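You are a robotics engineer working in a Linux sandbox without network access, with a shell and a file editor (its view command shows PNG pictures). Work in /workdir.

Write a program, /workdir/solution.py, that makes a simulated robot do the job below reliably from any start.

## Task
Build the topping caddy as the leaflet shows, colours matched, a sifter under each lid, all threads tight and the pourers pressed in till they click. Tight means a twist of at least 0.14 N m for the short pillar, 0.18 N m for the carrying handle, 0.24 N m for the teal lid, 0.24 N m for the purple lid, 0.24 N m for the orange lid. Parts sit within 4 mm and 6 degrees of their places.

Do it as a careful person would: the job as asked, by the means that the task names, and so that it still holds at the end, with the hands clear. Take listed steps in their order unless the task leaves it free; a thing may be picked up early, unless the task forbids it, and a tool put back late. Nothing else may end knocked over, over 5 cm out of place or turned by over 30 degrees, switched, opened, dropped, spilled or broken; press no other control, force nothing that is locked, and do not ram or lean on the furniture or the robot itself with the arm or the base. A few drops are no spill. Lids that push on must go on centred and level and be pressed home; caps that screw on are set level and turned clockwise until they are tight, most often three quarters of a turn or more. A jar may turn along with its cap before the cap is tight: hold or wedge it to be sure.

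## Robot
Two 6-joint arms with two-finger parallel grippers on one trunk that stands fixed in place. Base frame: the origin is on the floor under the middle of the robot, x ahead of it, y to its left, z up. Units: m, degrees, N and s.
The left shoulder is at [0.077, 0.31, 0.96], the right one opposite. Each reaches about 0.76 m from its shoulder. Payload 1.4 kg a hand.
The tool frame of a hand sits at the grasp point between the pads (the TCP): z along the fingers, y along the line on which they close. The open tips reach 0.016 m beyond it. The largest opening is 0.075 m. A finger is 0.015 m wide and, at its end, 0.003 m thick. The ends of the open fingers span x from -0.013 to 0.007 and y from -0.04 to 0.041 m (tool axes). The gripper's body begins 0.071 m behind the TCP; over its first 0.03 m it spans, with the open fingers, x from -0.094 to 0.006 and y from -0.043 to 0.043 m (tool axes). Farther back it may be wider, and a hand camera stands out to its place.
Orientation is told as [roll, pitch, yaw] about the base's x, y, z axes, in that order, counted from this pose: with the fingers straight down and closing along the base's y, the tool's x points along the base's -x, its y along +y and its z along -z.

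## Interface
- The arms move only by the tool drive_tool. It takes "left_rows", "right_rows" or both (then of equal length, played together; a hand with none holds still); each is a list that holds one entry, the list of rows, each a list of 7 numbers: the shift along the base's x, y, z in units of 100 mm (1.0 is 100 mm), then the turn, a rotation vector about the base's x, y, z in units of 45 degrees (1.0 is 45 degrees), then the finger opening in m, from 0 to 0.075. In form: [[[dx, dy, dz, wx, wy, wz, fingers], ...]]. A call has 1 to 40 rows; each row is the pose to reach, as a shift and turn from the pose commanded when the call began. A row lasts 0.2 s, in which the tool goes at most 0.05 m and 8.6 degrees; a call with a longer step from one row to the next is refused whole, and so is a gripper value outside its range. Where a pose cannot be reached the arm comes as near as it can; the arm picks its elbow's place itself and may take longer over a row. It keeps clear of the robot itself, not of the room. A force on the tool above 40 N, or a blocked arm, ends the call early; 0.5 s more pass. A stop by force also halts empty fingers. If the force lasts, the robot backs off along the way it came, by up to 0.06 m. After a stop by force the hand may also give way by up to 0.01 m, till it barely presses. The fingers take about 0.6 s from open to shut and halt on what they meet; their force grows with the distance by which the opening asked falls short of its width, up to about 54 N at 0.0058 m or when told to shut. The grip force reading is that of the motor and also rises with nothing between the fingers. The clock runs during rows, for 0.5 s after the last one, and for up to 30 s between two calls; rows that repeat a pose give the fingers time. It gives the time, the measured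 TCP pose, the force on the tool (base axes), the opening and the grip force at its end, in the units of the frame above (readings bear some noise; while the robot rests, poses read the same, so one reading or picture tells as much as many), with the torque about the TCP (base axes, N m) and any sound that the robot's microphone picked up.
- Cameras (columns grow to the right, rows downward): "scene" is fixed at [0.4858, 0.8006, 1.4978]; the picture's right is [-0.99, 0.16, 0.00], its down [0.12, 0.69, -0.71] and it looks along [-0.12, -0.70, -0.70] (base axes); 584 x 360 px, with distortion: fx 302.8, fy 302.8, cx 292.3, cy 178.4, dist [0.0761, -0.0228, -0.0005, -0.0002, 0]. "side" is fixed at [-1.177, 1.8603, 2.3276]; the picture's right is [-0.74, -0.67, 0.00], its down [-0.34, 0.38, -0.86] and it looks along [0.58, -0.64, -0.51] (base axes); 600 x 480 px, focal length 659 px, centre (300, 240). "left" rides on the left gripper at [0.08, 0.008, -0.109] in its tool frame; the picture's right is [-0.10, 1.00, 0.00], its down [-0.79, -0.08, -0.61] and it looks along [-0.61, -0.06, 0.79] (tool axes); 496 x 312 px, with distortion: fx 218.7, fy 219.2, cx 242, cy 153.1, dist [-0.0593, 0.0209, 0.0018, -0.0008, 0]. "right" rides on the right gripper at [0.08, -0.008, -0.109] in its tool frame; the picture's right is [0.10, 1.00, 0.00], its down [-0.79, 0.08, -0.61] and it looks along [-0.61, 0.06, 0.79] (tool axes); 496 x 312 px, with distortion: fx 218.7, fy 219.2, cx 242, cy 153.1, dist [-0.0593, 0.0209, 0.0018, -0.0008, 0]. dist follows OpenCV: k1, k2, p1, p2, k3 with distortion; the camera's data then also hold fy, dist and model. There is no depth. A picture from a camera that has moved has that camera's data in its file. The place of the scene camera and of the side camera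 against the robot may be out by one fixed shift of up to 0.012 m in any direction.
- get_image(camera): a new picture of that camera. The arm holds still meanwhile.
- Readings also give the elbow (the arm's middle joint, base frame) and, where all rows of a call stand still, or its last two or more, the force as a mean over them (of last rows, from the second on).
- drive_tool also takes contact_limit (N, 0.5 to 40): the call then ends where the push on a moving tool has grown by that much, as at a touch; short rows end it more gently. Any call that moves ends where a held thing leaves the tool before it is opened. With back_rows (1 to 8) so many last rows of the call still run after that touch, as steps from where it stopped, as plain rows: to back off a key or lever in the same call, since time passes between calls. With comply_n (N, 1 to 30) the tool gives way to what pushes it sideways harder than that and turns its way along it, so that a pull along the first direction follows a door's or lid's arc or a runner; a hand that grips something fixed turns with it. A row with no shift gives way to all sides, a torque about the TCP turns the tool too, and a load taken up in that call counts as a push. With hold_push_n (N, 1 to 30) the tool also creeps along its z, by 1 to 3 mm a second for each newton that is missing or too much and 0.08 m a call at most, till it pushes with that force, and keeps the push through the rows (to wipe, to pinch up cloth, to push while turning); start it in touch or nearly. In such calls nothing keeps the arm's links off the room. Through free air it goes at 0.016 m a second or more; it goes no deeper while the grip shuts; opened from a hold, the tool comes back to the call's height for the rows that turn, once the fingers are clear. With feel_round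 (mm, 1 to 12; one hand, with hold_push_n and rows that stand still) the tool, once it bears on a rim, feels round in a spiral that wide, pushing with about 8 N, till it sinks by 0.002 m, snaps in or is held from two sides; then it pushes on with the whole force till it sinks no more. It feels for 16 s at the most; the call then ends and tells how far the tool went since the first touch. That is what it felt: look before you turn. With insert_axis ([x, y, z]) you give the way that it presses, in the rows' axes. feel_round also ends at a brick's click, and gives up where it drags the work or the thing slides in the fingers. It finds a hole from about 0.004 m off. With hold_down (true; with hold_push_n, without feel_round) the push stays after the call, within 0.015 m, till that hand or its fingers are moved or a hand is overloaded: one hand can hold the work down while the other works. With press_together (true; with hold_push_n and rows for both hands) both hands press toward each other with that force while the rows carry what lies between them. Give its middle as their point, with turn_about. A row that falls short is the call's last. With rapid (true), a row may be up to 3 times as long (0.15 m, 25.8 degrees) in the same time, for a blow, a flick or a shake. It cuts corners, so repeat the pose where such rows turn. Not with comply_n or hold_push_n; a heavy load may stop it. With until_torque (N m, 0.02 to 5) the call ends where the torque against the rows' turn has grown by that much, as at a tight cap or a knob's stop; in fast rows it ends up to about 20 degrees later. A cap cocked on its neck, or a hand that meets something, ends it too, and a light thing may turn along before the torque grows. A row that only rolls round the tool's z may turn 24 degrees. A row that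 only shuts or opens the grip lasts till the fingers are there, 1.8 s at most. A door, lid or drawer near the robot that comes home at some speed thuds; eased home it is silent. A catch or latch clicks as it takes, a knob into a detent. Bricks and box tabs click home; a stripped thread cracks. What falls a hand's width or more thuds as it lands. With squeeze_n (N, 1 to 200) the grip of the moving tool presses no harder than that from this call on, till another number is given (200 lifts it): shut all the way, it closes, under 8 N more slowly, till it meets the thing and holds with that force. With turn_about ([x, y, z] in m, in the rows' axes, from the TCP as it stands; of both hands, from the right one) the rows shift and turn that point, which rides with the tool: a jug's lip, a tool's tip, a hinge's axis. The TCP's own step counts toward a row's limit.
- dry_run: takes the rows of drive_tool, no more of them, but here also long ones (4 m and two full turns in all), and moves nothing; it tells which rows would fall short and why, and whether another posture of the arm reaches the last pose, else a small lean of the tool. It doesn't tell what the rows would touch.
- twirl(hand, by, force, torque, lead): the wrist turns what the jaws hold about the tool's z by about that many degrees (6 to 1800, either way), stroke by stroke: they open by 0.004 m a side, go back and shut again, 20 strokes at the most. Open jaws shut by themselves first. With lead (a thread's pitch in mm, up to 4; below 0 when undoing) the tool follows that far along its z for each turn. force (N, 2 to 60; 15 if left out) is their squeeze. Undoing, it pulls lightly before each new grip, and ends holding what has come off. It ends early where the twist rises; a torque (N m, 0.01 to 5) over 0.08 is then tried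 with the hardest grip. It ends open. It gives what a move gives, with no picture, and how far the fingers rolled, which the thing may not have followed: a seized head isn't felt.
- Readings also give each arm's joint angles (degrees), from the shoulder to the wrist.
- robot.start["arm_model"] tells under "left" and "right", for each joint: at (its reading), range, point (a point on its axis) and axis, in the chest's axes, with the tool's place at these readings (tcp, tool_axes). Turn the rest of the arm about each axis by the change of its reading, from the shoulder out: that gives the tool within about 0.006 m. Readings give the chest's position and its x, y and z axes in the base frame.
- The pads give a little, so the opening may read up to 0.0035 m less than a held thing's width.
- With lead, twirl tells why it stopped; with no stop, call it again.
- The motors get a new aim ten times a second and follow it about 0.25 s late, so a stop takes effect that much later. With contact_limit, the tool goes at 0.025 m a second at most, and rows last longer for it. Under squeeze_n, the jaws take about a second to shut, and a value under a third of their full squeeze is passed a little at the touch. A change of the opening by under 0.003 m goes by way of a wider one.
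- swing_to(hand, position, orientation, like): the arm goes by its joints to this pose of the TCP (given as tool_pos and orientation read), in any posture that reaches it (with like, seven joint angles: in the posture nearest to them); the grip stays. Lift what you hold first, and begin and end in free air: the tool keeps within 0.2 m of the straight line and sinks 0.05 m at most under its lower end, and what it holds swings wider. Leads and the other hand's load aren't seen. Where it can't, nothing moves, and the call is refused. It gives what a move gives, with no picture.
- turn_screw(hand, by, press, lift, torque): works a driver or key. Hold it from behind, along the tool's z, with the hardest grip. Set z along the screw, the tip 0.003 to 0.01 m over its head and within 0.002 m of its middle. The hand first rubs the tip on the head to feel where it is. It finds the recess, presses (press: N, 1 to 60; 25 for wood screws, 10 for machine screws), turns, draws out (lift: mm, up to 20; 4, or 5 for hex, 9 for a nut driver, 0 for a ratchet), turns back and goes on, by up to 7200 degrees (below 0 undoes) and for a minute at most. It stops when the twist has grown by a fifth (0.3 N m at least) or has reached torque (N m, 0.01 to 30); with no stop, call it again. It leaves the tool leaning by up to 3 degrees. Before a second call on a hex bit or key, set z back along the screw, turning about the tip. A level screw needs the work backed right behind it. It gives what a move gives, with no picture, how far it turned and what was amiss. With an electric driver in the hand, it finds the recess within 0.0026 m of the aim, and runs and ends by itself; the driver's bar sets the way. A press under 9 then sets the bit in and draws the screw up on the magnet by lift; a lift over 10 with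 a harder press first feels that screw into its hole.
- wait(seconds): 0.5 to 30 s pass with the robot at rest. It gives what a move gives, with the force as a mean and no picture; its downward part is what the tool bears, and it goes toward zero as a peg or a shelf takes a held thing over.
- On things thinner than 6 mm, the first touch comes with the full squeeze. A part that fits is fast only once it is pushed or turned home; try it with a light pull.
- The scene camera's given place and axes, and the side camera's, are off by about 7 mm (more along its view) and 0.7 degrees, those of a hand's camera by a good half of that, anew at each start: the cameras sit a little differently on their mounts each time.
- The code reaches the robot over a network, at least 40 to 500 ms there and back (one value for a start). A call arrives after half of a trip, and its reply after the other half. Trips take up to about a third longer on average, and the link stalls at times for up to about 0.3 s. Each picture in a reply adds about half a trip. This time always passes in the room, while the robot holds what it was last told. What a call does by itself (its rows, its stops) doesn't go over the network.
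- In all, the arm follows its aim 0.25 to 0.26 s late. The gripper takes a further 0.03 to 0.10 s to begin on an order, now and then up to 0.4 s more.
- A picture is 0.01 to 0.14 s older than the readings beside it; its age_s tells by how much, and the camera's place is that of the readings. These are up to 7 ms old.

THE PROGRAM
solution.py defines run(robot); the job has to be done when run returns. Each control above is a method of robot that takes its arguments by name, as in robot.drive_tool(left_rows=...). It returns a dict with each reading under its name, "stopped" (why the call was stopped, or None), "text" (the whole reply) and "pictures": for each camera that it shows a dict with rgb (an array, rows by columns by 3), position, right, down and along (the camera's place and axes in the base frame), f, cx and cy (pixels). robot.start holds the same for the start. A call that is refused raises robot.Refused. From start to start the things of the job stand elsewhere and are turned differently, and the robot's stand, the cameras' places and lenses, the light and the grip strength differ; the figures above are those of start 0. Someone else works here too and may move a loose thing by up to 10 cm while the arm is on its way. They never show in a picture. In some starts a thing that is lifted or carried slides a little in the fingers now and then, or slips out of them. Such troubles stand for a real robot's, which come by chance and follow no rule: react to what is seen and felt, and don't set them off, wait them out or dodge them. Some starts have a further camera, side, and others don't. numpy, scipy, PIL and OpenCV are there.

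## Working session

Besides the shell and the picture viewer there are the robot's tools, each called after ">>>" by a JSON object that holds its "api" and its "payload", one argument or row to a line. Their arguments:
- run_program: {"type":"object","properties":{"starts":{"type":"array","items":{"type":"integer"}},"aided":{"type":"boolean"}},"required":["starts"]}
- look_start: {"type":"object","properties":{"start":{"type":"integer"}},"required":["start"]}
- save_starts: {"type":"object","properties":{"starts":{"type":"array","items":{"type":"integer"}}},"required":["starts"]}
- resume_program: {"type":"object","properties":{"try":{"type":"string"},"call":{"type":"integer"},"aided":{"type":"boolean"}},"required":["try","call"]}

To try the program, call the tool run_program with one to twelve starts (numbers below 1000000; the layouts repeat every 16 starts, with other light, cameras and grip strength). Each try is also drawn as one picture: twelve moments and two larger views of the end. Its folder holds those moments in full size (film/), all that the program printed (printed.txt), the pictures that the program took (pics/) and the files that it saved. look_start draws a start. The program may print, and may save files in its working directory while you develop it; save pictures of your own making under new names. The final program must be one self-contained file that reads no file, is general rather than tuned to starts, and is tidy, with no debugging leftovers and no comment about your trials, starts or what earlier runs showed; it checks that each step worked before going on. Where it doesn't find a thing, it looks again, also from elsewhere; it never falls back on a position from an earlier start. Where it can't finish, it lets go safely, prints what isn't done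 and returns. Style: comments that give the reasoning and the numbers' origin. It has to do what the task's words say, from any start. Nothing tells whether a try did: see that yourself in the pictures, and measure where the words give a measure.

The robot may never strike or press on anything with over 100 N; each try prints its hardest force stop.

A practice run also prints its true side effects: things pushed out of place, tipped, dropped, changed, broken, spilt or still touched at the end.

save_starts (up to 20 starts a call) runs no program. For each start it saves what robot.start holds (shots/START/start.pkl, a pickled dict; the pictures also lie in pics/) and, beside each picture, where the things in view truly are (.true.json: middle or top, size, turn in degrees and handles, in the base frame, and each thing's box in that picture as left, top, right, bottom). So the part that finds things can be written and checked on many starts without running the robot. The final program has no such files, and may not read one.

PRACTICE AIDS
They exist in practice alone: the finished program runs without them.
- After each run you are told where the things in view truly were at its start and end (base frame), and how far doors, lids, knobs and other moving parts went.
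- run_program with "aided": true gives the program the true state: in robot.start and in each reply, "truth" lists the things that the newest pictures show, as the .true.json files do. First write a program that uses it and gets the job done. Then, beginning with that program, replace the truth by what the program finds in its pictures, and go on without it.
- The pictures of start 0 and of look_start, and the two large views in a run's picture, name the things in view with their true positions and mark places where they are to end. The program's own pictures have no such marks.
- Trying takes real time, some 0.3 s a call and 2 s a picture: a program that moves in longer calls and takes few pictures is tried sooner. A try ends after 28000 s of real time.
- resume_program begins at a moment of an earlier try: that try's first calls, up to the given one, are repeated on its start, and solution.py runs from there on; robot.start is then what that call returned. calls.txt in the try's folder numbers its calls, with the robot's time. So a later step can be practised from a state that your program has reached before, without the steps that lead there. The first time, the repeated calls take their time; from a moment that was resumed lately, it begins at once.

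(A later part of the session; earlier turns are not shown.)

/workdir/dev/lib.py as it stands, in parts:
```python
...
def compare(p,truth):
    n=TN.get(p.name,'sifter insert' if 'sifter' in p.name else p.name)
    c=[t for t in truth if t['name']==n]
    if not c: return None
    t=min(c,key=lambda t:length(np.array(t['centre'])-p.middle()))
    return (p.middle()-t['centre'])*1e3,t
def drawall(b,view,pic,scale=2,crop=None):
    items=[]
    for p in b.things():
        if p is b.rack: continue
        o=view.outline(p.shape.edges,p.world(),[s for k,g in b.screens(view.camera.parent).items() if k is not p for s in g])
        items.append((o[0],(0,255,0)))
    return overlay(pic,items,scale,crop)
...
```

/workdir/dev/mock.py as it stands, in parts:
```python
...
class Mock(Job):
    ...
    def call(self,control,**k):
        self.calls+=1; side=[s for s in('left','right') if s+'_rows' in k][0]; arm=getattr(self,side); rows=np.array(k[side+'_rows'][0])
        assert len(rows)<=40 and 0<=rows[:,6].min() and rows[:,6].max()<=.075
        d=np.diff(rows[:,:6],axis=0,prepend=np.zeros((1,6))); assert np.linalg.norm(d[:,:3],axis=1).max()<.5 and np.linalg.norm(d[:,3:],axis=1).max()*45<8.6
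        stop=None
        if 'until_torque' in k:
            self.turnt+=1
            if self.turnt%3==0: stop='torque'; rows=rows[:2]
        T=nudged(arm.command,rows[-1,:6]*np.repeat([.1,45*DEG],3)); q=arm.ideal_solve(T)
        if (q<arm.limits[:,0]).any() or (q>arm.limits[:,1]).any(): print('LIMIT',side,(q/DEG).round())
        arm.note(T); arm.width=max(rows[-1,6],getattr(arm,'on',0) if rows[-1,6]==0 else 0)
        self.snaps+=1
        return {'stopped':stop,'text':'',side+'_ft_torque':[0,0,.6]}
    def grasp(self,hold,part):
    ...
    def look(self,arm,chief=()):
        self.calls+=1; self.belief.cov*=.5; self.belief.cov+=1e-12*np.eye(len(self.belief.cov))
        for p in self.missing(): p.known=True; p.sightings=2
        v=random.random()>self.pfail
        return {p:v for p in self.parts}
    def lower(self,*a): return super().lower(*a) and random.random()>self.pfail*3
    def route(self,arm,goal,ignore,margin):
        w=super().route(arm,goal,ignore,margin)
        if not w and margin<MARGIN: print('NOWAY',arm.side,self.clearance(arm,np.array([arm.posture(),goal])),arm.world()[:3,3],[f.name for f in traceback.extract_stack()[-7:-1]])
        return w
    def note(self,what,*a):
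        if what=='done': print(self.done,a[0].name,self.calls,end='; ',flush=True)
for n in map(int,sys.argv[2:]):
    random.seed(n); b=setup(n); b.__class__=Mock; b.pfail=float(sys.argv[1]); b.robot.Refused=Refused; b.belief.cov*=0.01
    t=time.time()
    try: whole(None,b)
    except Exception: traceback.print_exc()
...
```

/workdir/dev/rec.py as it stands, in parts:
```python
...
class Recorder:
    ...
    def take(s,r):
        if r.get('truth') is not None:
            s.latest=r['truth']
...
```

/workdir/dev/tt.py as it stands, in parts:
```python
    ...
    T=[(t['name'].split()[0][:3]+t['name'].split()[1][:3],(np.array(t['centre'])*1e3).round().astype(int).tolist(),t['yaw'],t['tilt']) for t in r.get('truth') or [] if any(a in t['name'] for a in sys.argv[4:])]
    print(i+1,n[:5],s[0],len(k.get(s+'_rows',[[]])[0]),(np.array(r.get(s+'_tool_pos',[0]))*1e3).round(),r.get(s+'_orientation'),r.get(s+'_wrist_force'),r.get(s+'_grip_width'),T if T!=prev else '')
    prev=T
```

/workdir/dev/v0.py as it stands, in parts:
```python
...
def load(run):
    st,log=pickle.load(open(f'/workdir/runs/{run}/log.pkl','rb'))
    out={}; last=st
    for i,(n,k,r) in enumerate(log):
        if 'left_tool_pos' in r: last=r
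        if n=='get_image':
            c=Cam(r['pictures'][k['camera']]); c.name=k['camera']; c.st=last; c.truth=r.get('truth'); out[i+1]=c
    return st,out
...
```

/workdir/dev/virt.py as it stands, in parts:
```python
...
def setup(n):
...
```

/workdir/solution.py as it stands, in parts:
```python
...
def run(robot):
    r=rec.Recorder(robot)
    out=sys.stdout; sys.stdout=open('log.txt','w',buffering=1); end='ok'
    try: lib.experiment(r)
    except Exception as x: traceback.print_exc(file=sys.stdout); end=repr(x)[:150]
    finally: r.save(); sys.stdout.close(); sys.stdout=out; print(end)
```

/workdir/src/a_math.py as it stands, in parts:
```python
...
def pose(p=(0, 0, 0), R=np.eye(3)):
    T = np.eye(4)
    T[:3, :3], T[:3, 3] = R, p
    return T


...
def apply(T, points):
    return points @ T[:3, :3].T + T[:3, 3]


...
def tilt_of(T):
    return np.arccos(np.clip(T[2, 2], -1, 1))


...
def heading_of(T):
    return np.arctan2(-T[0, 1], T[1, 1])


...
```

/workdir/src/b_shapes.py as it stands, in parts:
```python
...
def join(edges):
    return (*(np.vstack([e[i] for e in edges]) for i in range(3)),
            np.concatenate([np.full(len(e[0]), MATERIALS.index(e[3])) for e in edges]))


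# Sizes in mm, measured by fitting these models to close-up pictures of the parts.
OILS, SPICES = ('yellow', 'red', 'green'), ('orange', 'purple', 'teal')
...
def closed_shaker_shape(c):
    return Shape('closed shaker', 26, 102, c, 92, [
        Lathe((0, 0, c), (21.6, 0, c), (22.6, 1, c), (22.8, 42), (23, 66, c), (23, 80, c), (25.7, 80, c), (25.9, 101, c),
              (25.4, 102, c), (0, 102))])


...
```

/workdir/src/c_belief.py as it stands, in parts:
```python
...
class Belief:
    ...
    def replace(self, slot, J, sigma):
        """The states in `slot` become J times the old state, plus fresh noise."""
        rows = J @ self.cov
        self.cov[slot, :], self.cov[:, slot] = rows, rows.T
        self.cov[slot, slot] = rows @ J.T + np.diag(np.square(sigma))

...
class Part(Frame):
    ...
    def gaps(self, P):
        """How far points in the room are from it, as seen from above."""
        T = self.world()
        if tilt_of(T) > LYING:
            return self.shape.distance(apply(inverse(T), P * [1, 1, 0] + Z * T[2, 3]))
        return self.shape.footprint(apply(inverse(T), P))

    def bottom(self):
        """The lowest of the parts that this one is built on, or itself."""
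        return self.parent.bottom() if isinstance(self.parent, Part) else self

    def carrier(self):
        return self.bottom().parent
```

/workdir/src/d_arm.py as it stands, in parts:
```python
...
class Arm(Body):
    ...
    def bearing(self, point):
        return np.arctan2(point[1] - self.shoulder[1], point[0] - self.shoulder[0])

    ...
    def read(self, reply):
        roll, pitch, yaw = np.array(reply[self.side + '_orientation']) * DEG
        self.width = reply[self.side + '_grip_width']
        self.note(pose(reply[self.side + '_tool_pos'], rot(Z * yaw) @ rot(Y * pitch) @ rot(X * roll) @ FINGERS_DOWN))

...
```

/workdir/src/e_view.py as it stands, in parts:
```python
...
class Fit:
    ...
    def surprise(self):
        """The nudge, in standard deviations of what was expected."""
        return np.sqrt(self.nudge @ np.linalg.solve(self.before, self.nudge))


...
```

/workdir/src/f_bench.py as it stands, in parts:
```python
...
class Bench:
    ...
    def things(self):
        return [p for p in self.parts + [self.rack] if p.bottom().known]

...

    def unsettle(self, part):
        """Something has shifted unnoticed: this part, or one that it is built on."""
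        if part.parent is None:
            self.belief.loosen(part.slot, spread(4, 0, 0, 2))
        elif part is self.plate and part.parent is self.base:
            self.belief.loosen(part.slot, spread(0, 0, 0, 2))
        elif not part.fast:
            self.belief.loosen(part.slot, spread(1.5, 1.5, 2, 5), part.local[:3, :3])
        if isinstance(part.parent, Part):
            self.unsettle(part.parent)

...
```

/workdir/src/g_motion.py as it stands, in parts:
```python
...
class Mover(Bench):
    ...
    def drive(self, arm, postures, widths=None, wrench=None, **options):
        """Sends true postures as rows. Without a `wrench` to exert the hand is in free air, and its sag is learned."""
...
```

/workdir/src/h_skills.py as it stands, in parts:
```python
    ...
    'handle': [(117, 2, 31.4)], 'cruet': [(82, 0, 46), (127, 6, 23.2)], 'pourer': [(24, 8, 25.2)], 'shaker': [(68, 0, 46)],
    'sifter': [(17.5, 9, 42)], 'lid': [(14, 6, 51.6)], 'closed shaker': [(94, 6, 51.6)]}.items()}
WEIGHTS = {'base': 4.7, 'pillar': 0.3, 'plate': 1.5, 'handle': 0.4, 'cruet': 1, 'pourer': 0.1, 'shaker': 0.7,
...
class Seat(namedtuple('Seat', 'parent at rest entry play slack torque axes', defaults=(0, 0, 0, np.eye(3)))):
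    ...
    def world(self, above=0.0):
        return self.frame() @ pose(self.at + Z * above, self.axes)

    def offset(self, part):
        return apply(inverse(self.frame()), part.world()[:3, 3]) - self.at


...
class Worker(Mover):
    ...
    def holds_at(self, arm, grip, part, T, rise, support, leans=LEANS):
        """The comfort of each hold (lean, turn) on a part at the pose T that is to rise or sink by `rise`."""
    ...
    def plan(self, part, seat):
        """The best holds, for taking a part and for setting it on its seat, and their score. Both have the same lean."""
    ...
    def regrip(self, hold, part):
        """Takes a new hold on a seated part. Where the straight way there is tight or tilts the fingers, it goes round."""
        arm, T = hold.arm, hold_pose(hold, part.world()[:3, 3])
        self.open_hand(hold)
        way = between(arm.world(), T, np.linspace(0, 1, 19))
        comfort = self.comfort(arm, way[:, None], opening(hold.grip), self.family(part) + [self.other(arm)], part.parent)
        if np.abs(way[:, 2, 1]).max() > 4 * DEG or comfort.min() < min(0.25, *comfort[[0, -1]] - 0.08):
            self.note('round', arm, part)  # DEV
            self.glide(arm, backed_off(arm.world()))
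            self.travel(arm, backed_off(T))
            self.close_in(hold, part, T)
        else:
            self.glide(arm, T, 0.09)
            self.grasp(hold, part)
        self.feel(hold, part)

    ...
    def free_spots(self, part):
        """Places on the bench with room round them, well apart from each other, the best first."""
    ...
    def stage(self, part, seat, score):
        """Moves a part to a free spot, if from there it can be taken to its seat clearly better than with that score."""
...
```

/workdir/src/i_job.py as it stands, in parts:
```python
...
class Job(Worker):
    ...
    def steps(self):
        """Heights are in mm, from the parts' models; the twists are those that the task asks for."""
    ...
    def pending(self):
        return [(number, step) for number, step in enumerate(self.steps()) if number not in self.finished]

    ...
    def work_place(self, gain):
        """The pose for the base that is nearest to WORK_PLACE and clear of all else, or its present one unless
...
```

```bash
cd /workdir/dev; cp dv.py dv_old.py; cat > dv.py <<'E'
# helpers for experiments
import os,glob,time
U=np.repeat([MM,DEG],3)
def ckpt(b,name):
    r=b.robot; n=b.__dict__.pop('note',None); b.robot=None
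    t=[x[2]['time_s'] for x in r.log if 'time_s' in x[2]]
    pickle.dump(b,open(f'ck_{name}.pkl','wb')); b.robot=r
    if n: b.note=n
    print(f'## checkpoint {name} call {len(r.log)} t={t[-1] if t else 0}')
def last(b): return [x[2] for x in b.robot.log[-30:] if 'time_s' in x[2]][-1]
def show(*Ss):
    for i,l in enumerate(LEANS): print('%3.0f'%(l/DEG),*[''.join('.' if v<=0 else str(min(9,int(v*10))) for v in S[i]) for S in Ss])
def tr(b,p):
    if isinstance(p,str): t=[t for t in b.robot.latest if t['name']==p]; t=t[0] if t else None
    elif not isinstance(p,Part): return ''
    else: c=compare(p,getattr(b.robot,'latest',[])); t=c and c[1]
    return '%s %s %s'%((np.array(t['centre'])*1e3).round().astype(int),t['yaw'],t['tilt']) if t else '?'
def watch(b):
    """saves an overlay for each look"""
    os.makedirs('ov',exist_ok=True); old=b.note
    def note(what,*a):
        old(what,*a)
        if what=='look':
            pic=b.robot.log[-1][2]['pictures'][a[0].camera.parent.side]
            cv2.imwrite('ov/%03d.jpg'%len(b.robot.log),drawall(b,a[0],pic))
    b.note=note
def nm(p): return p.name.replace(' ','_')
def err(b,p,ref=None):
    """belief minus truth of p relative to ref, mm"""
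    L=getattr(b.robot,'latest',[]); c=compare(p,L); d=ref and compare(ref,L)
    if not c: return '?'
    return str((c[0]-(d[0] if d else 0)).round().astype(int)).replace('  ',' ')+'t%s'%c[1]['tilt']
def load_ck(run,name):
    b=pickle.load(open(glob.glob(f'/workdir/runs/{run}*/ck_{name}.pkl')[0],'rb')); b.__class__=Job
    b.base.shape,b.plate.shape,b.pillar.shape,b.handle.shape,b.rack.shape=BASE,PLATE,PILLAR,HANDLE,RACK
    for s in b.sifters: s.shape=SIFTER
    for d,f in ((b.cruets,cruet_shape),(b.pourers,pourer_shape),(b.shakers,shaker_shape),(b.lids,lid_shape)):
        for c in d: d[c].shape=(closed_shaker_shape if d[c].shape.kind=='closed shaker' else f)(c)
    return b
def restore(r,run,name):
    b=load_ck(run,name); b.robot=r
    for a in b.arms: a.read(r.start)
    logged(b); return b
def logged(b):
    cur=b.__dict__.get('cur',{}); t0=time.time()
    def P(*a): print('[%d]'%len(b.robot.log),*a)
    def note(what,*a):
        if what=='score': P('score',a[0].name,'%.2f'%a[1])
        if what=='plan':
            cur['p']=a[0]; h=a[1]; P('plan',a[0].name,h.arm.side,'h %.0f lean %.0f head %.0f'%(h.grip.height/MM,h.lean/DEG,h.heading/DEG),'tilt %.0f'%(tilt_of(a[0].world())/DEG))
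        if what=='measure' and a[2].shown and (a[1] is cur.get('p') or a[1].carrier() or a[1] is b.base or a[2].shown>14 and a[2].surprise()>=5):
            f=a[2]; P('   see',a[0].camera.parent.side[0],a[1].name,'%d/%d'%(f.matched,f.shown),'s %.1f'%f.surprise(),(f.nudge/U).round(1))
        if what=='unsettle': f=a[1]; P('   UNSETTLE',a[0].name,'%d/%d'%(f.matched,f.shown),'s %.1f'%f.surprise(),(f.nudge/U).round(1))
        if what=='round': P('   ROUND',a[1].name)
        if what=='twist': print('     twist',a[2],'%.1f'%(heading_of(a[0].world())/DEG),tr(b,a[1]),tr(b,a[1].parent),tr(b,b.base) if a[1] is b.handle else '')
        if what=='stroke': P('   stroke %.0f'%(heading_of(a[0].world())/DEG),last(b)[a[0].side+'_ft_torque'][2],last(b)[a[0].side+'_wrist_force'],'STOP' if last(b)['stopped'] else '',tr(b,a[1]),tr(b,a[1].parent))
        if what=='doubt': print('    doubt %.2f at %.0f'%(a[0]/MM,a[1]/DEG))
        if what=='lowered': P('   lowered' if a[3]<a[2].rest+a[2].slack or not a[2].parent else '   BLOCKED',a[1].shape.kind,'%.1f'%((a[3]-max(a[2].rest,0))/MM),(a[2].offset(a[1])/MM).round(1),'err',err(b,a[1],a[2].parent),'F',last(b)[a[0].side+'_wrist_force'])
        if what=='press': P('   press',a[3],b.snaps,(a[2].offset(a[1])/MM).round(1))
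        if what=='meeting': P('   meeting %.2f'%a[0],a[1].foot,'%.0f %.0f'%(a[1].heading/DEG,a[1].facing/DEG))
        if what=='drive' and a[1]['stopped'] and 'torque' not in a[1]['stopped']: P('   STOPPED',a[1]['stopped'])
        if what=='drive':
            h=[l for l in a[1]['text'].split('\n') if l.startswith('heard')]
            if h: P('   ',h)
        if what=='trouble': P('TROUBLE',a[0]); b.checkpoint('trouble%d'%len(b.robot.log))
        if what=='done':
            p=a[0].part; P('DONE' if a[0].seat else 'CHECKED',p.name,p.seat and (p.seat.offset(p)/MM).round(1),'t%.1f'%(tilt_of(p.local)/DEG),tr(b,p),tr(b,p.parent),tr(b,b.base),'wall %.0f cpu %.0f'%(time.time()-t0,time.process_time()))
            if a[0].seat: b.checkpoint('done%d'%len(b.finished))
    b.note=note; watch(b)
    def checkpoint(name,*extra):
        b.extra=extra; del b.checkpoint; ckpt(b,name if name[:4] in('done','trou','surv') else '%s_%s'%(nm(cur['p']),name)); b.checkpoint=checkpoint
    b.checkpoint=checkpoint; b.cur=cur
def whole(r,b=None):
    if b is None: b=Job(r); logged(b)
    g=dict(globals()); g['Job']=lambda r:b
    type(run)(run.__code__,g)(r)
    if b.pending(): raise RuntimeError('stopped at step %d'%b.pending()[0][0])
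E
python3 - <<'E'
s=open('mock.py').read()
s=s.replace("""        v=random.random()>self.pfail
        return {p:v for p in self.parts}""","""        v=random.random()>self.pfail
        for p in self.parts: p.misses=0 if v else p.misses+1
        if v: self.seen.update(self.parts)
        return {p:v for p in self.parts}
    def sink(self,hold,part,seat):
        if not seat.parent: seat=seat._replace(rest=3*MM)
        elif random.random()<self.pfail*3: seat=seat._replace(rest=seat.entry+3*MM)
        return super().sink(hold,part,seat)
    def check_grips(self):
        super().check_grips()
        for a in self.arms:
            if a.held and random.random()<self.pfail/15: a.on=a.width=0 if random.random()<.5 else a.width-.005
        super().check_grips()""")
s=s.replace("if what=='done': print(self.done,a[0].name,self.calls,end='; ',flush=True)","""if what=='done' and a[0].seat: print(len(self.finished),a[0].part.name,self.calls,end='; ',flush=True)
        if what=='score' and a[1]<.45: print('<%.2f>'%a[1],end='')
        if what=='round': print('R',end='')
        if what=='plan' and a[0] is self.base: print('BASE%d'%(a[1].grip.height/MM),end=' ')""")
open('mock.py','w').write(s)
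E
nproc; for n in 0 1 2 3; do (timeout 550 python3 mock.py 0 $n $((n+4)) $((n+8)) $((n+12)) > /tmp/m$n.txt 2>&1 &) ; done; sleep 240; cat /tmp/m?.txt
```

```text
2
1 pillar 35; BASE43 2 plate 75; 3 handle 113; 4 red cruet 136; 5 green cruet 158; 6 yellow cruet 180; 7 red pourer 197; 8 green pourer 217; 9 yellow pourer 237; 10 purple shaker 260; 11 orange shaker 281; 12 teal shaker 302; 13 sifter 1 322; 14 sifter 2 345; 15 sifter 3 364; 17 purple lid 415; 18 purple shaker 466; R20 orange lid 515; 21 orange shaker 564; RRRRR23 teal lid 625; 24 teal shaker 674; the caddy is built
112s
R1 pillar 38; BASE43 2 plate 80; 3 handle 118; 4 red cruet 140; 5 green cruet 162; 6 yellow cruet 184; 7 red pourer 204; 8 green pourer 224; 9 yellow pourer 244; 10 purple shaker 267; 11 orange shaker 290; 12 teal shaker 311; 13 sifter 1 331; 14 sifter 2 351; 15 sifter 3 370; 17 purple lid 426; 18 purple shaker 479; R20 orange lid 528; 21 orange shaker 577; RRRRR23 teal lid 637; 24 teal shaker 686; the caddy is built
101s
1 pillar 35; BASE43 2 plate 77; 3 handle 115; 4 red cruet 138; 1 pillar 35; BASE43 2 plate 77; 3 handle 115; 4 red cruet 138; 5 green cruet 160; 6 yellow cruet 182; 7 red pourer 199; 8 green pourer 219; 9 yellow pourer 239; 10 purple shaker 260; 11 orange shaker 283; 12 teal shaker 304; 13 sifter 1 324; 14 sifter 2 343; 15 sifter 3 362; 17 purple lid 418; 18 purple shaker 472; R20 orange lid 521; 21 orange shaker 569; RRRRR23 teal lid 629; 24 teal shaker 677; the caddy is built
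97s
1 pillar 35; BASE43 2 plate 77; 3 handle 115; 4 red cruet 137; 5 green cruet 160; 6 yellow cruet 182; 7 red pourer 199; 8 green pourer 219; 9 yellow pourer 239; 10 purple shaker 261; 11 orange shaker 284; 12 teal shaker 305; 13 sifter 1 325; 14 sifter 2 344; 15 sifter 3 363; RRRRRRR17 purple lid 441; 1 pillar 35; BASE43 2 plate 77; 3 handle 115; 4 red cruet 137; 5 green cruet 158; 6 yellow cruet 180; 7 red pourer 200; 8 green pourer 220; 9 yellow pourer 240; 10 purple shaker 263; 11 orange shaker 286; 12 teal shaker 307; 13 sifter 1 326; 14 sifter 2 348; 15 sifter 3 368; RRRRRR17 purple lid 442; 18 purple shaker 493; R20 orange lid 542; 21 orange shaker 596; RRRR23 teal lid 653; 24 teal shaker 702; the caddy is built
119s
1 pillar 35; BASE43 2 plate 77; 3 handle 115; 4 red cruet 138; 5 green cruet 160; 6 yellow cruet 182; 7 red pourer 199; 8 green pourer 219; 9 yellow pourer 239; 10 purple shaker 262; 11 orange shaker 283; 12 teal shaker 304; 13 sifter 1 323; 14 sifter 2 346; 15 sifter 3 366; R17 purple lid 422; 18 purple shaker 470; R20 orange lid 519; 21 orange shaker 568; R23 teal lid 626; 24 teal shaker 679; the caddy is built
111s
1 pillar 37; BASE43 2 plate 79; 1 pillar 37; BASE43 2 plate 79; 3 handle 117; 4 red cruet 139; 5 green cruet 161; 6 yellow cruet 183; 7 red pourer 200; 8 green pourer 220; 9 yellow pourer 240; 10 purple shaker 263; 11 orange shaker 286; 12 teal shaker 307; 13 sifter 1 327; 14 sifter 2 346; 15 sifter 3 365; RRRRRRR17 purple lid 442; 18 purple shaker 490; R20 orange lid 539; 21 orange shaker 588; RRRR23 teal lid 645; 24 teal shaker 694; the caddy is built
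135s
1 pillar 35; BASE43 2 plate 77; 3 handle 115; 4 red cruet 137; 5 green cruet 160; 6 yellow cruet 182; 7 red pourer 202; 8 green pourer 222; 9 yellow pourer 242; 10 purple shaker 263; 11 orange shaker 286; 12 teal shaker 307; 13 sifter 1 327; 14 sifter 2 349; 15 sifter 3 369; R17 purple lid 420; 18 purple shaker 467; R20 orange lid 516; 
```

```bash
cd /workdir/dev; sleep 200; cat /tmp/m?.txt | grep -oE "(<[0-9.]+>|BASE189|NOWAY.*|LIMIT.*|Traceback.*|the caddy is built|giving.*)" | sort | uniq -c; sed -i "s/self.note('round', arm, part)  # DEV/self.note('round', arm, part, np.abs(way[:, 2, 1]).max() \/ DEG, comfort)  # DEV/" ../src/h_skills.py; sed -i "s/P('   ROUND',a\[1\].name)/P('   ROUND',a[1].name,'%.1f'%a[2],a[3].round(2))/" dv.py; sed -i "s/if what=='round': print('R',end='')/if what=='round': print('R%.0f,%.2f,%.2f,%.2f'%(a[2],a[3][0],a[3].min(),a[3][-1]),end=' ')/" mock.py; python3 mock.py 0 3
```

```text
      1 <0.08>
     12 the caddy is built
1 pillar 37; BASE43 2 plate 79; 3 handle 117; 4 red cruet 139; 5 green cruet 161; 6 yellow cruet 183; 7 red pourer 200; 8 green pourer 220; 9 yellow pourer 240; 10 purple shaker 263; 11 orange shaker 286; 12 teal shaker 307; 13 sifter 1 327; 14 sifter 2 346; 15 sifter 3 365; R5,-0.20,-0.35,0.37 R2,0.12,-0.36,0.36 R2,0.11,-0.36,0.34 R1,0.11,-0.35,0.33 R1,0.10,-0.35,0.32 R1,0.10,-0.35,0.30 R1,0.09,-0.35,0.29 17 purple lid 442; 18 purple shaker 490; R1,0.15,-0.19,0.74 20 orange lid 539; 21 orange shaker 588; R3,0.35,0.20,1.00 R3,0.39,0.20,1.00 R3,0.40,0.22,1.00 R3,0.40,0.23,1.00 23 teal lid 645; 24 teal shaker 694; the caddy is built
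74s
```

```bash
cd /workdir/dev; python3 - <<'E'
s=open('mock.py').read()
s=s.replace("    def check_grips(self):","""    def drive(self,arm,postures,widths=None,wrench=None,**o):
        load,arm.load=arm.load,0
        try: return super().drive(arm,postures,widths,None if wrench is None else np.zeros(6),**o)
        finally: arm.load=load*bool(arm.held)
    def check_grips(self):""")
open('mock.py','w').write(s)
E
cat /tmp/m?.txt | grep -oE ".{60}<0.08>.{60}"; (python3 mock.py 0 3 1 7 > /tmp/m0.txt 2>&1 &); python3 mock.py 0.04 0 2 >/tmp/m1.txt 2>&1; sleep 20; cat /tmp/m0.txt /tmp/m1.txt
```

```text
1 pillar 37; BASE43 2 plate 79; 3 handle 117; 4 red cruet 142; 5 green cruet 165; 6 yellow cruet 187; 7 red pourer 207; 8 green pourer 227; 9 yellow pourer 247; 10 purple shaker 270; 11 orange shaker 293; 12 teal shaker 316; 13 sifter 1 336; 14 sifter 2 359; 15 sifter 3 378; R5,0.61,0.21,0.37 17 purple lid 437; 18 purple shaker 489; 20 orange lid 535; 21 orange shaker 584; 23 teal lid 629; 24 teal shaker 677; the caddy is built
46s
1 pillar 35; BASE43 2 plate 77; 3 handle 115; 4 red cruet 138; 5 green cruet 161; 6 yellow cruet 183; 7 red pourer 200; 8 green pourer 220; 9 yellow pourer 240; 10 purple shaker 263; 11 orange shaker 286; 12 teal shaker 309; 13 sifter 1 329; 14 sifter 2 348; 15 sifter 3 367; 17 purple lid 423; 18 purple shaker 477; 20 orange lid 523; 21 orange shaker 572; R1,0.42,0.15,1.00 23 teal lid 620; 24 teal shaker 670; the caddy is built
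41s
1 pillar 35; BASE43 2 plate 77; 3 handle 115; 4 red cruet 140; 5 green cruet 163; 6 yellow cruet 185; 7 red pourer 205; 8 green pourer 225; 9 yellow pourer 245; 10 purple shaker 268; 11 orange shaker 291; 12 teal shaker 314; 13 sifter 1 334; 14 sifter 2 356; 15 sifter 3 376; 17 purple lid 421; 18 purple shaker 469; 20 orange lid 515; 21 orange shaker 566; 23 teal lid 627; 24 teal shaker 679; the caddy is built
53s
1 pillar 35; BASE43 2 plate 99; 3 handle 137; 4 red cruet 163; 5 green cruet 193; 6 yellow cruet 215; 7 red pourer 235; Traceback (most recent call last):
  File "/workdir/dev/mock.py", line 59, in <module>
    try: whole(None,b)
         ~~~~~^^^^^^^^
  File "dv.py", line 77, in whole
    if b.pending(): raise RuntimeError('stopped at step %d'%b.pending()[0][0])
                    ^^^^^^^^^^^^^^^^^^^^^^^^^^^^^^^^^^^^^^^^^^^^^^^^^^^^^^^^^^
RuntimeError: stopped at step 7
the green pourer slipped out of the fingers; trying again
<0.00>neither arm can get at the green pourer; trying again
<0.00>neither arm can get at the green pourer; trying again
<0.00>neither arm can get at the green pourer; trying again
<0.00>neither arm can get at the green pourer; trying again
<0.00>giving up: neither arm can get at the green pourer
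not done or not checked: green pourer, yellow pourer, purple shaker, orange shaker, teal shaker, sifter 1, sifter 2, sifter 3, purple lid, orange lid, teal lid, yellow cruet, red cruet, green cruet
104s
1 pillar 35; BASE43 2 plate 77; 3 handle 113; 4 red cruet 138; 5 green cruet 161; 6 yellow cruet 184; 7 red pourer 204; 8 green pourer 229; 9 yellow pourer 249; 10 purple shaker 272; 11 orange shaker 297; 12 teal shaker 320; 13 sifter 1 339; 14 sifter 2 376; 15 sifter 3 396; 17 purple lid 452; 18 purple shaker 506; 20 orange lid 552; 21 orange shaker 606; 23 teal lid 651; 24 teal shaker 699; the caddy is built
48s
```

```bash
cd /workdir/dev; cat > ly.py <<'E'
from virt import *
b=setup(int(sys.argv[1])); rng=np.random.default_rng(int(sys.argv[1]))
class Stop(Exception): pass
def carry(part,take,give,spot): b.res=(take,spot); raise Stop
b.carry=carry
for step in b.steps():
    if not step.seat: continue
    part=step.part; seat=step.seat()
    if part.name in('pillar','handle','green cruet','green pourer','orange shaker'):
        keep=part.parent,part.local,part.seat; part.parent=part.seat=None
        for k in range(8):
            while 1:
                yaw=rng.uniform(-np.pi,np.pi); R=rot(Z*yaw)@rot(Y*np.pi/2); c=np.array([rng.uniform(.33,.62),rng.uniform(-.4,.4),TABLE+part.shape.radius-.0005])
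                part.local=pose(c-R[:,2]*part.shape.height/2,R); P=apply(part.local,part.shape.skin)
                if min(p.gaps(P).min() for p in b.things() if p.bottom() is not part)>.012 and P[:,0].min()>.3: break
            t=time.time(); s,take,give=b.plan(part,seat); o='%s %s yaw %.0f: direct %.2f'%(part.shape.kind,c[:2].round(2),yaw/DEG,s)+(' %s L%.0f'%(take.arm.side,take.lean/DEG) if s else '')
            if s<.45:
                try: b.stage(part,seat,s); o+=' no stage'+' FAIL'*(s==0)
                except Stop: o+=' stage %s L%.0f %s tilt %.0f %.2f'%(b.res[0].arm.side,b.res[0].lean/DEG,b.res[1].at[:2],tilt_of(b.res[1].world())/DEG,b.plan(part,b.res[1])[0])
            print(o,'%.0fs'%(time.time()-t),flush=True)
        part.parent,part.local,part.seat=keep
    part.parent,part.local,part.seat=seat.parent,pose(seat.at),seat
    if part is b.pillar: b.base.local=b.work_place(.7)
    if part.shape.kind=='lid':
        sh=part.parent; b.parts=[p for p in b.parts if p.parent is not sh]; sh.shape=closed_shaker_shape(part.shape.material)
E
(python3 ly.py 1 > /tmp/l1.txt 2>&1 &); timeout 570 python3 ly.py 2 > /tmp/l2.txt 2>&1; cat /tmp/l1.txt /tmp/l2.txt
```

```text
pillar [ 0.61 -0.28] yaw 4: direct 0.00 no stage FAIL 10s
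pillar [ 0.42 -0.06] yaw 162: direct 0.00 no stage FAIL 11s
Traceback (most recent call last):
  File "/workdir/dev/ly.py", line 18, in <module>
    try: b.stage(part,seat,s); o+=' no stage'+' FAIL'*(s==0)
                                              ~~~~~~~^^~~~~~
TypeError: can't multiply sequence by non-int of type 'numpy.bool'
pillar [0.59 0.22] yaw 4: direct 0.00 no stage FAIL 10s
pillar [ 0.36 -0.32] yaw 70: direct 0.00 no stage FAIL 15s
pillar [ 0.48 -0.23] yaw -58: direct 0.00 no stage FAIL 10s
Traceback (most recent call last):
  File "/workdir/dev/ly.py", line 18, in <module>
    try: b.stage(part,seat,s); o+=' no stage'+' FAIL'*(s==0)
                                              ~~~~~~~^^~~~~~
TypeError: can't multiply sequence by non-int of type 'numpy.bool'
```

```bash
cd /workdir/dev; sed -i "s/' FAIL'\*(s==0)/' FAIL'*int(s==0)/" ly.py; cat > ly2.py <<'E'
from virt import *
b=setup(1); L=np.r_[-LEANS[:0:-1],LEANS]
print(' '*30,' '.join('%3.0f'%(l/DEG) for l in L))
def row(label,S): print('%-30s'%label,' '.join('  .' if v<=0 else '%3.0f'%(v*10) for v in S.max(1)))
for step in b.steps():
    if not step.seat: continue
    part=step.part; seat=step.seat()
    if part.name in('pillar','handle','green cruet','green pourer','orange shaker'):
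        keep=part.parent,part.local,part.seat; part.parent=part.seat=None
        c=b.free_spots(part)[0].at; print(part.name,part.shape.kind,c)
        for g in GRIPS[part.shape.kind]:
            arm=b.right
            for yaw in (0,90,180,-90):
                R=rot(Z*(yaw*DEG+arm.bearing(c)))@rot(Y*np.pi/2); T=pose(c+Z*(part.shape.radius-.0005)-R[:,2]*g.height,R)
                row('take %d'%yaw,b.holds_at(arm,g,part,T,LIFT,b.rack,L))
            row('stand',b.holds_at(arm,g,part,pose(c),LIFT,b.rack,L))
            for arm in b.arms: row('seat '+arm.side,b.holds_at(arm,g,part,seat.world(),seat.entry+HOVER,seat.parent,L))
        part.parent,part.local,part.seat=keep
    part.parent,part.local,part.seat=seat.parent,pose(seat.at),seat
    if part is b.pillar: b.base.local=b.work_place(.7)
    if part.shape.kind=='lid':
        sh=part.parent; b.parts=[p for p in b.parts if p.parent is not sh]; sh.shape=closed_shaker_shape(part.shape.material)
E
python3 ly2.py
```

```text
                               -82 -75 -68 -60 -52 -45 -38 -30 -22 -15  -7   0   7  15  22  30  38  45  52  60  68  75  82
pillar pillar [0.35 0.   0.74]
take 0                           .   .   .   .   .   .   .   .   .   .   .   .   .   .   .   .   .   .   .   .   .   .  10
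take 90                          9   9   9   9   9   7   .   .   .   .   .   .   .   .   .   .   .   .   .   8   9   9   9
take 180                        10  10  10  10  10  10   .   .   .   .   .   .   .   .   .   .   .   .   .   .   .   .   .
take -90                         9   9   9   9   9   6   .   .   .   .   .   .   .   .   .   .   .   .   .   .   7   9   9
stand                            .   .   .   .   .   .   6  10  10  10  10  10  10  10  10  10  10  10   0   .   .   .   .
seat left                        .   .   .   .   .   .   7   9   9   9   9   9   8  10  10  10  10  10  10   5   .   .   .
seat right                       .   .   .   .   .   .   6   3   .   .   .   .   .   .   .  10  10  10  10   5   .   .   .
handle handle [0.59 0.   0.74]
take 0                           .   .   .   .   .   .   .   .   .   .   .   .   .   .   .   .   .   .   .   .   .   .   .
take 90                          .   .   .   .   .   .   .   .   .   .   .   .   .   .   .   .   .   .   .   .   .   .   .
take 180                         .   .   .   .   .   .   .   .   .   .   .   .   .   .   .   .   .   .   .   .   .   .   .
take -90                         .   .   .   .   .   .   .   .   .   .   .   .   .   .   .   .   .   .   .   .   .   .   .
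stand                            .   .   .   .   1   .   .   .   .   .   .   .   .   .   .   .  10  10  10  10  10  10   6
seat left                        5   9   9   9   9   9   9   9   8   6   0   .   .   2  10  10  10  10  10  10  10  10  10
seat right                       5   9   9   9   9   9   9   9   9   8   4   .   .  10  10  10  10  10  10  10  10  10  10
green cruet cruet [0.59 0.   0.74]
take 0                           .   .   .   .   .   .   .   .   .   .   .   .   .   .   .   .   .   .   .   .   .   .   .
take 90                          .   .   .   .   .   .   .   .   .   .   .   .   .   .   .   .   .   .   .   .   .   .   .
take 180                         .   .   .   .   .   .   .   .   .   .   .   .   .   .   .   .   .   .   .   .   .   .   .
take -90                         .   .   .   .   .   .   .   .   .   .   .   .   .   .   .   .   .   .   .   .   .   .   .
stand                            .   .   .   .   0   .   .   .   .   .   .   .   .   .   .   .  10  10   8   8   3   2   .
seat left                        .   1   6   9   9   9   9   9   9   9   8   8   0   7   9  10  10  10  10  10  10  10   2
seat right                       .   .   .   .   .   6   8   4   5   .   .   .   .   .   .  10   5   6   8   .   .   .   .
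take 0                           .   .   .   .   .   .   .   .   .   .   .   .   .   .   .   .   .   .   .   .   .   .   .
take 90                          .   .   .   .   .   .   .   .   .   .   .   .   .   .   .   .   .   .   .   .   .   .   .
take 180                         .   .   .   .   .   .   .   .   .   .   .   .   .   .   .   .   .   .   .   .   .   .   .
take -90                         .   .   .   .   .   .   .   .   .   .   .   .   .   .   .   .   .   .   .   .   .   .   .
stand                            .   .   .   0   .   .   .   .   .   .   .   .   .   .   .   .   9  10  10  10  10  10  10
seat left                        .   4   9   9   9   9   9   9   9   7   4   .   .   .  10  10  10  10  10  10  10  10  10
seat right                       .   6   9   9   9   7   7   7   .   .   .   .   .   .   .   8  10   8  10  10  10   8   0
green pourer pourer [0.59 0.   0.74]
take 0                           .   .   .   .   .   .   .   .   .   .   .   .   .   .   .   .   .   .   .   .   .   .   .
take 90                          .   .   .   .   .   .   .   .   .   .   .   .   .   .   .   .   .   .   .   .   .   .   .
take 180                         .   .   .   .   .   .   .   .   .   .   .   .   .   .   .   .   .   .   .   .   .   .   .
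take -90                         .   .   .   .   .   .   .   .   .   .   .   .   .   .   .   .   .   .   .   .   .   .   .
stand                            .   .   .   .   .   .   .   .   .   .   .   .   .   .   .   .  10   4   .   .   .   .   .
seat left                        .   4   9   9   9   9   9   9   9   6   3   .   .   2  10  10  10  10  10  10  10  10  10
seat right                       4   9   9   9   9   7   7   7   .   .   .   .   .   .   .  10  10  10  10  10  10  10  10
orange shaker shaker [0.59 0.   0.74]
take 0                           .   .   .   .   .   .   .   .   .   .   .   .   .   .   .   .   .   .   .   .   .   .   .
take 90                          .   .   .   .   .   .   .   .   .   .   .   .   .   .   .   .   .   .   .   .   .   .   .
take 180                         .   .   .   .   .   .   .   .   .   .   .   .   .   .   .   .   .   .   .   .   .   .   .
take -90                         .   .   .   .   .   .   .   .   .   .   .   .   .   .   .   .   .   .   .   .   .   .   .
stand                            .   .   .   .   2   .   .   .   .   .   .   .   .   .   .   .   6  10  10   6   8   .   .
seat left                        .   .   .   .   .   3   6   6   6   5   6   6   7   6   6   6   6   7   8   9  10   3   .
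seat right                       .   .   .   0   6   6   6   5   5   5   6   7   6   6   6   6   6   7   8   9  10   3   .
orange shaker closed shaker [0.59 0.   0.74]
take 0                           .   .   .   .   .   .   .   .   .   .   .   .   .   .   .   .   .   .   .   .   .   .   .
take 90                          .   .   .   .   .   .   .   .   .   .   .   .   .   .   .   .   .   .   .   .   .   .   .
take 180                         .   .   .   .   .   .   .   .   .   .   .   .   .   .   .   .   .   .   .   .   .   .   .
take -90                         .   .   .   .   .   .   .   .   .   .   .   .   .   .   .   .   .   .   .   .   .   .   .
stand                            .   .   .   .   3   .   .   .   .   .   .   .   .   .   .   .   9  10  10  10  10   9   3
seat left                        .   .   .   .   .   6   9   9   9   9   9   8   2  10  10  10  10  10   8   6   7   8   2
seat right                       .   0   7   9   9   9   9   9   9   9   9   9   9   9  10  10  10  10  10  10  10  10   .
```

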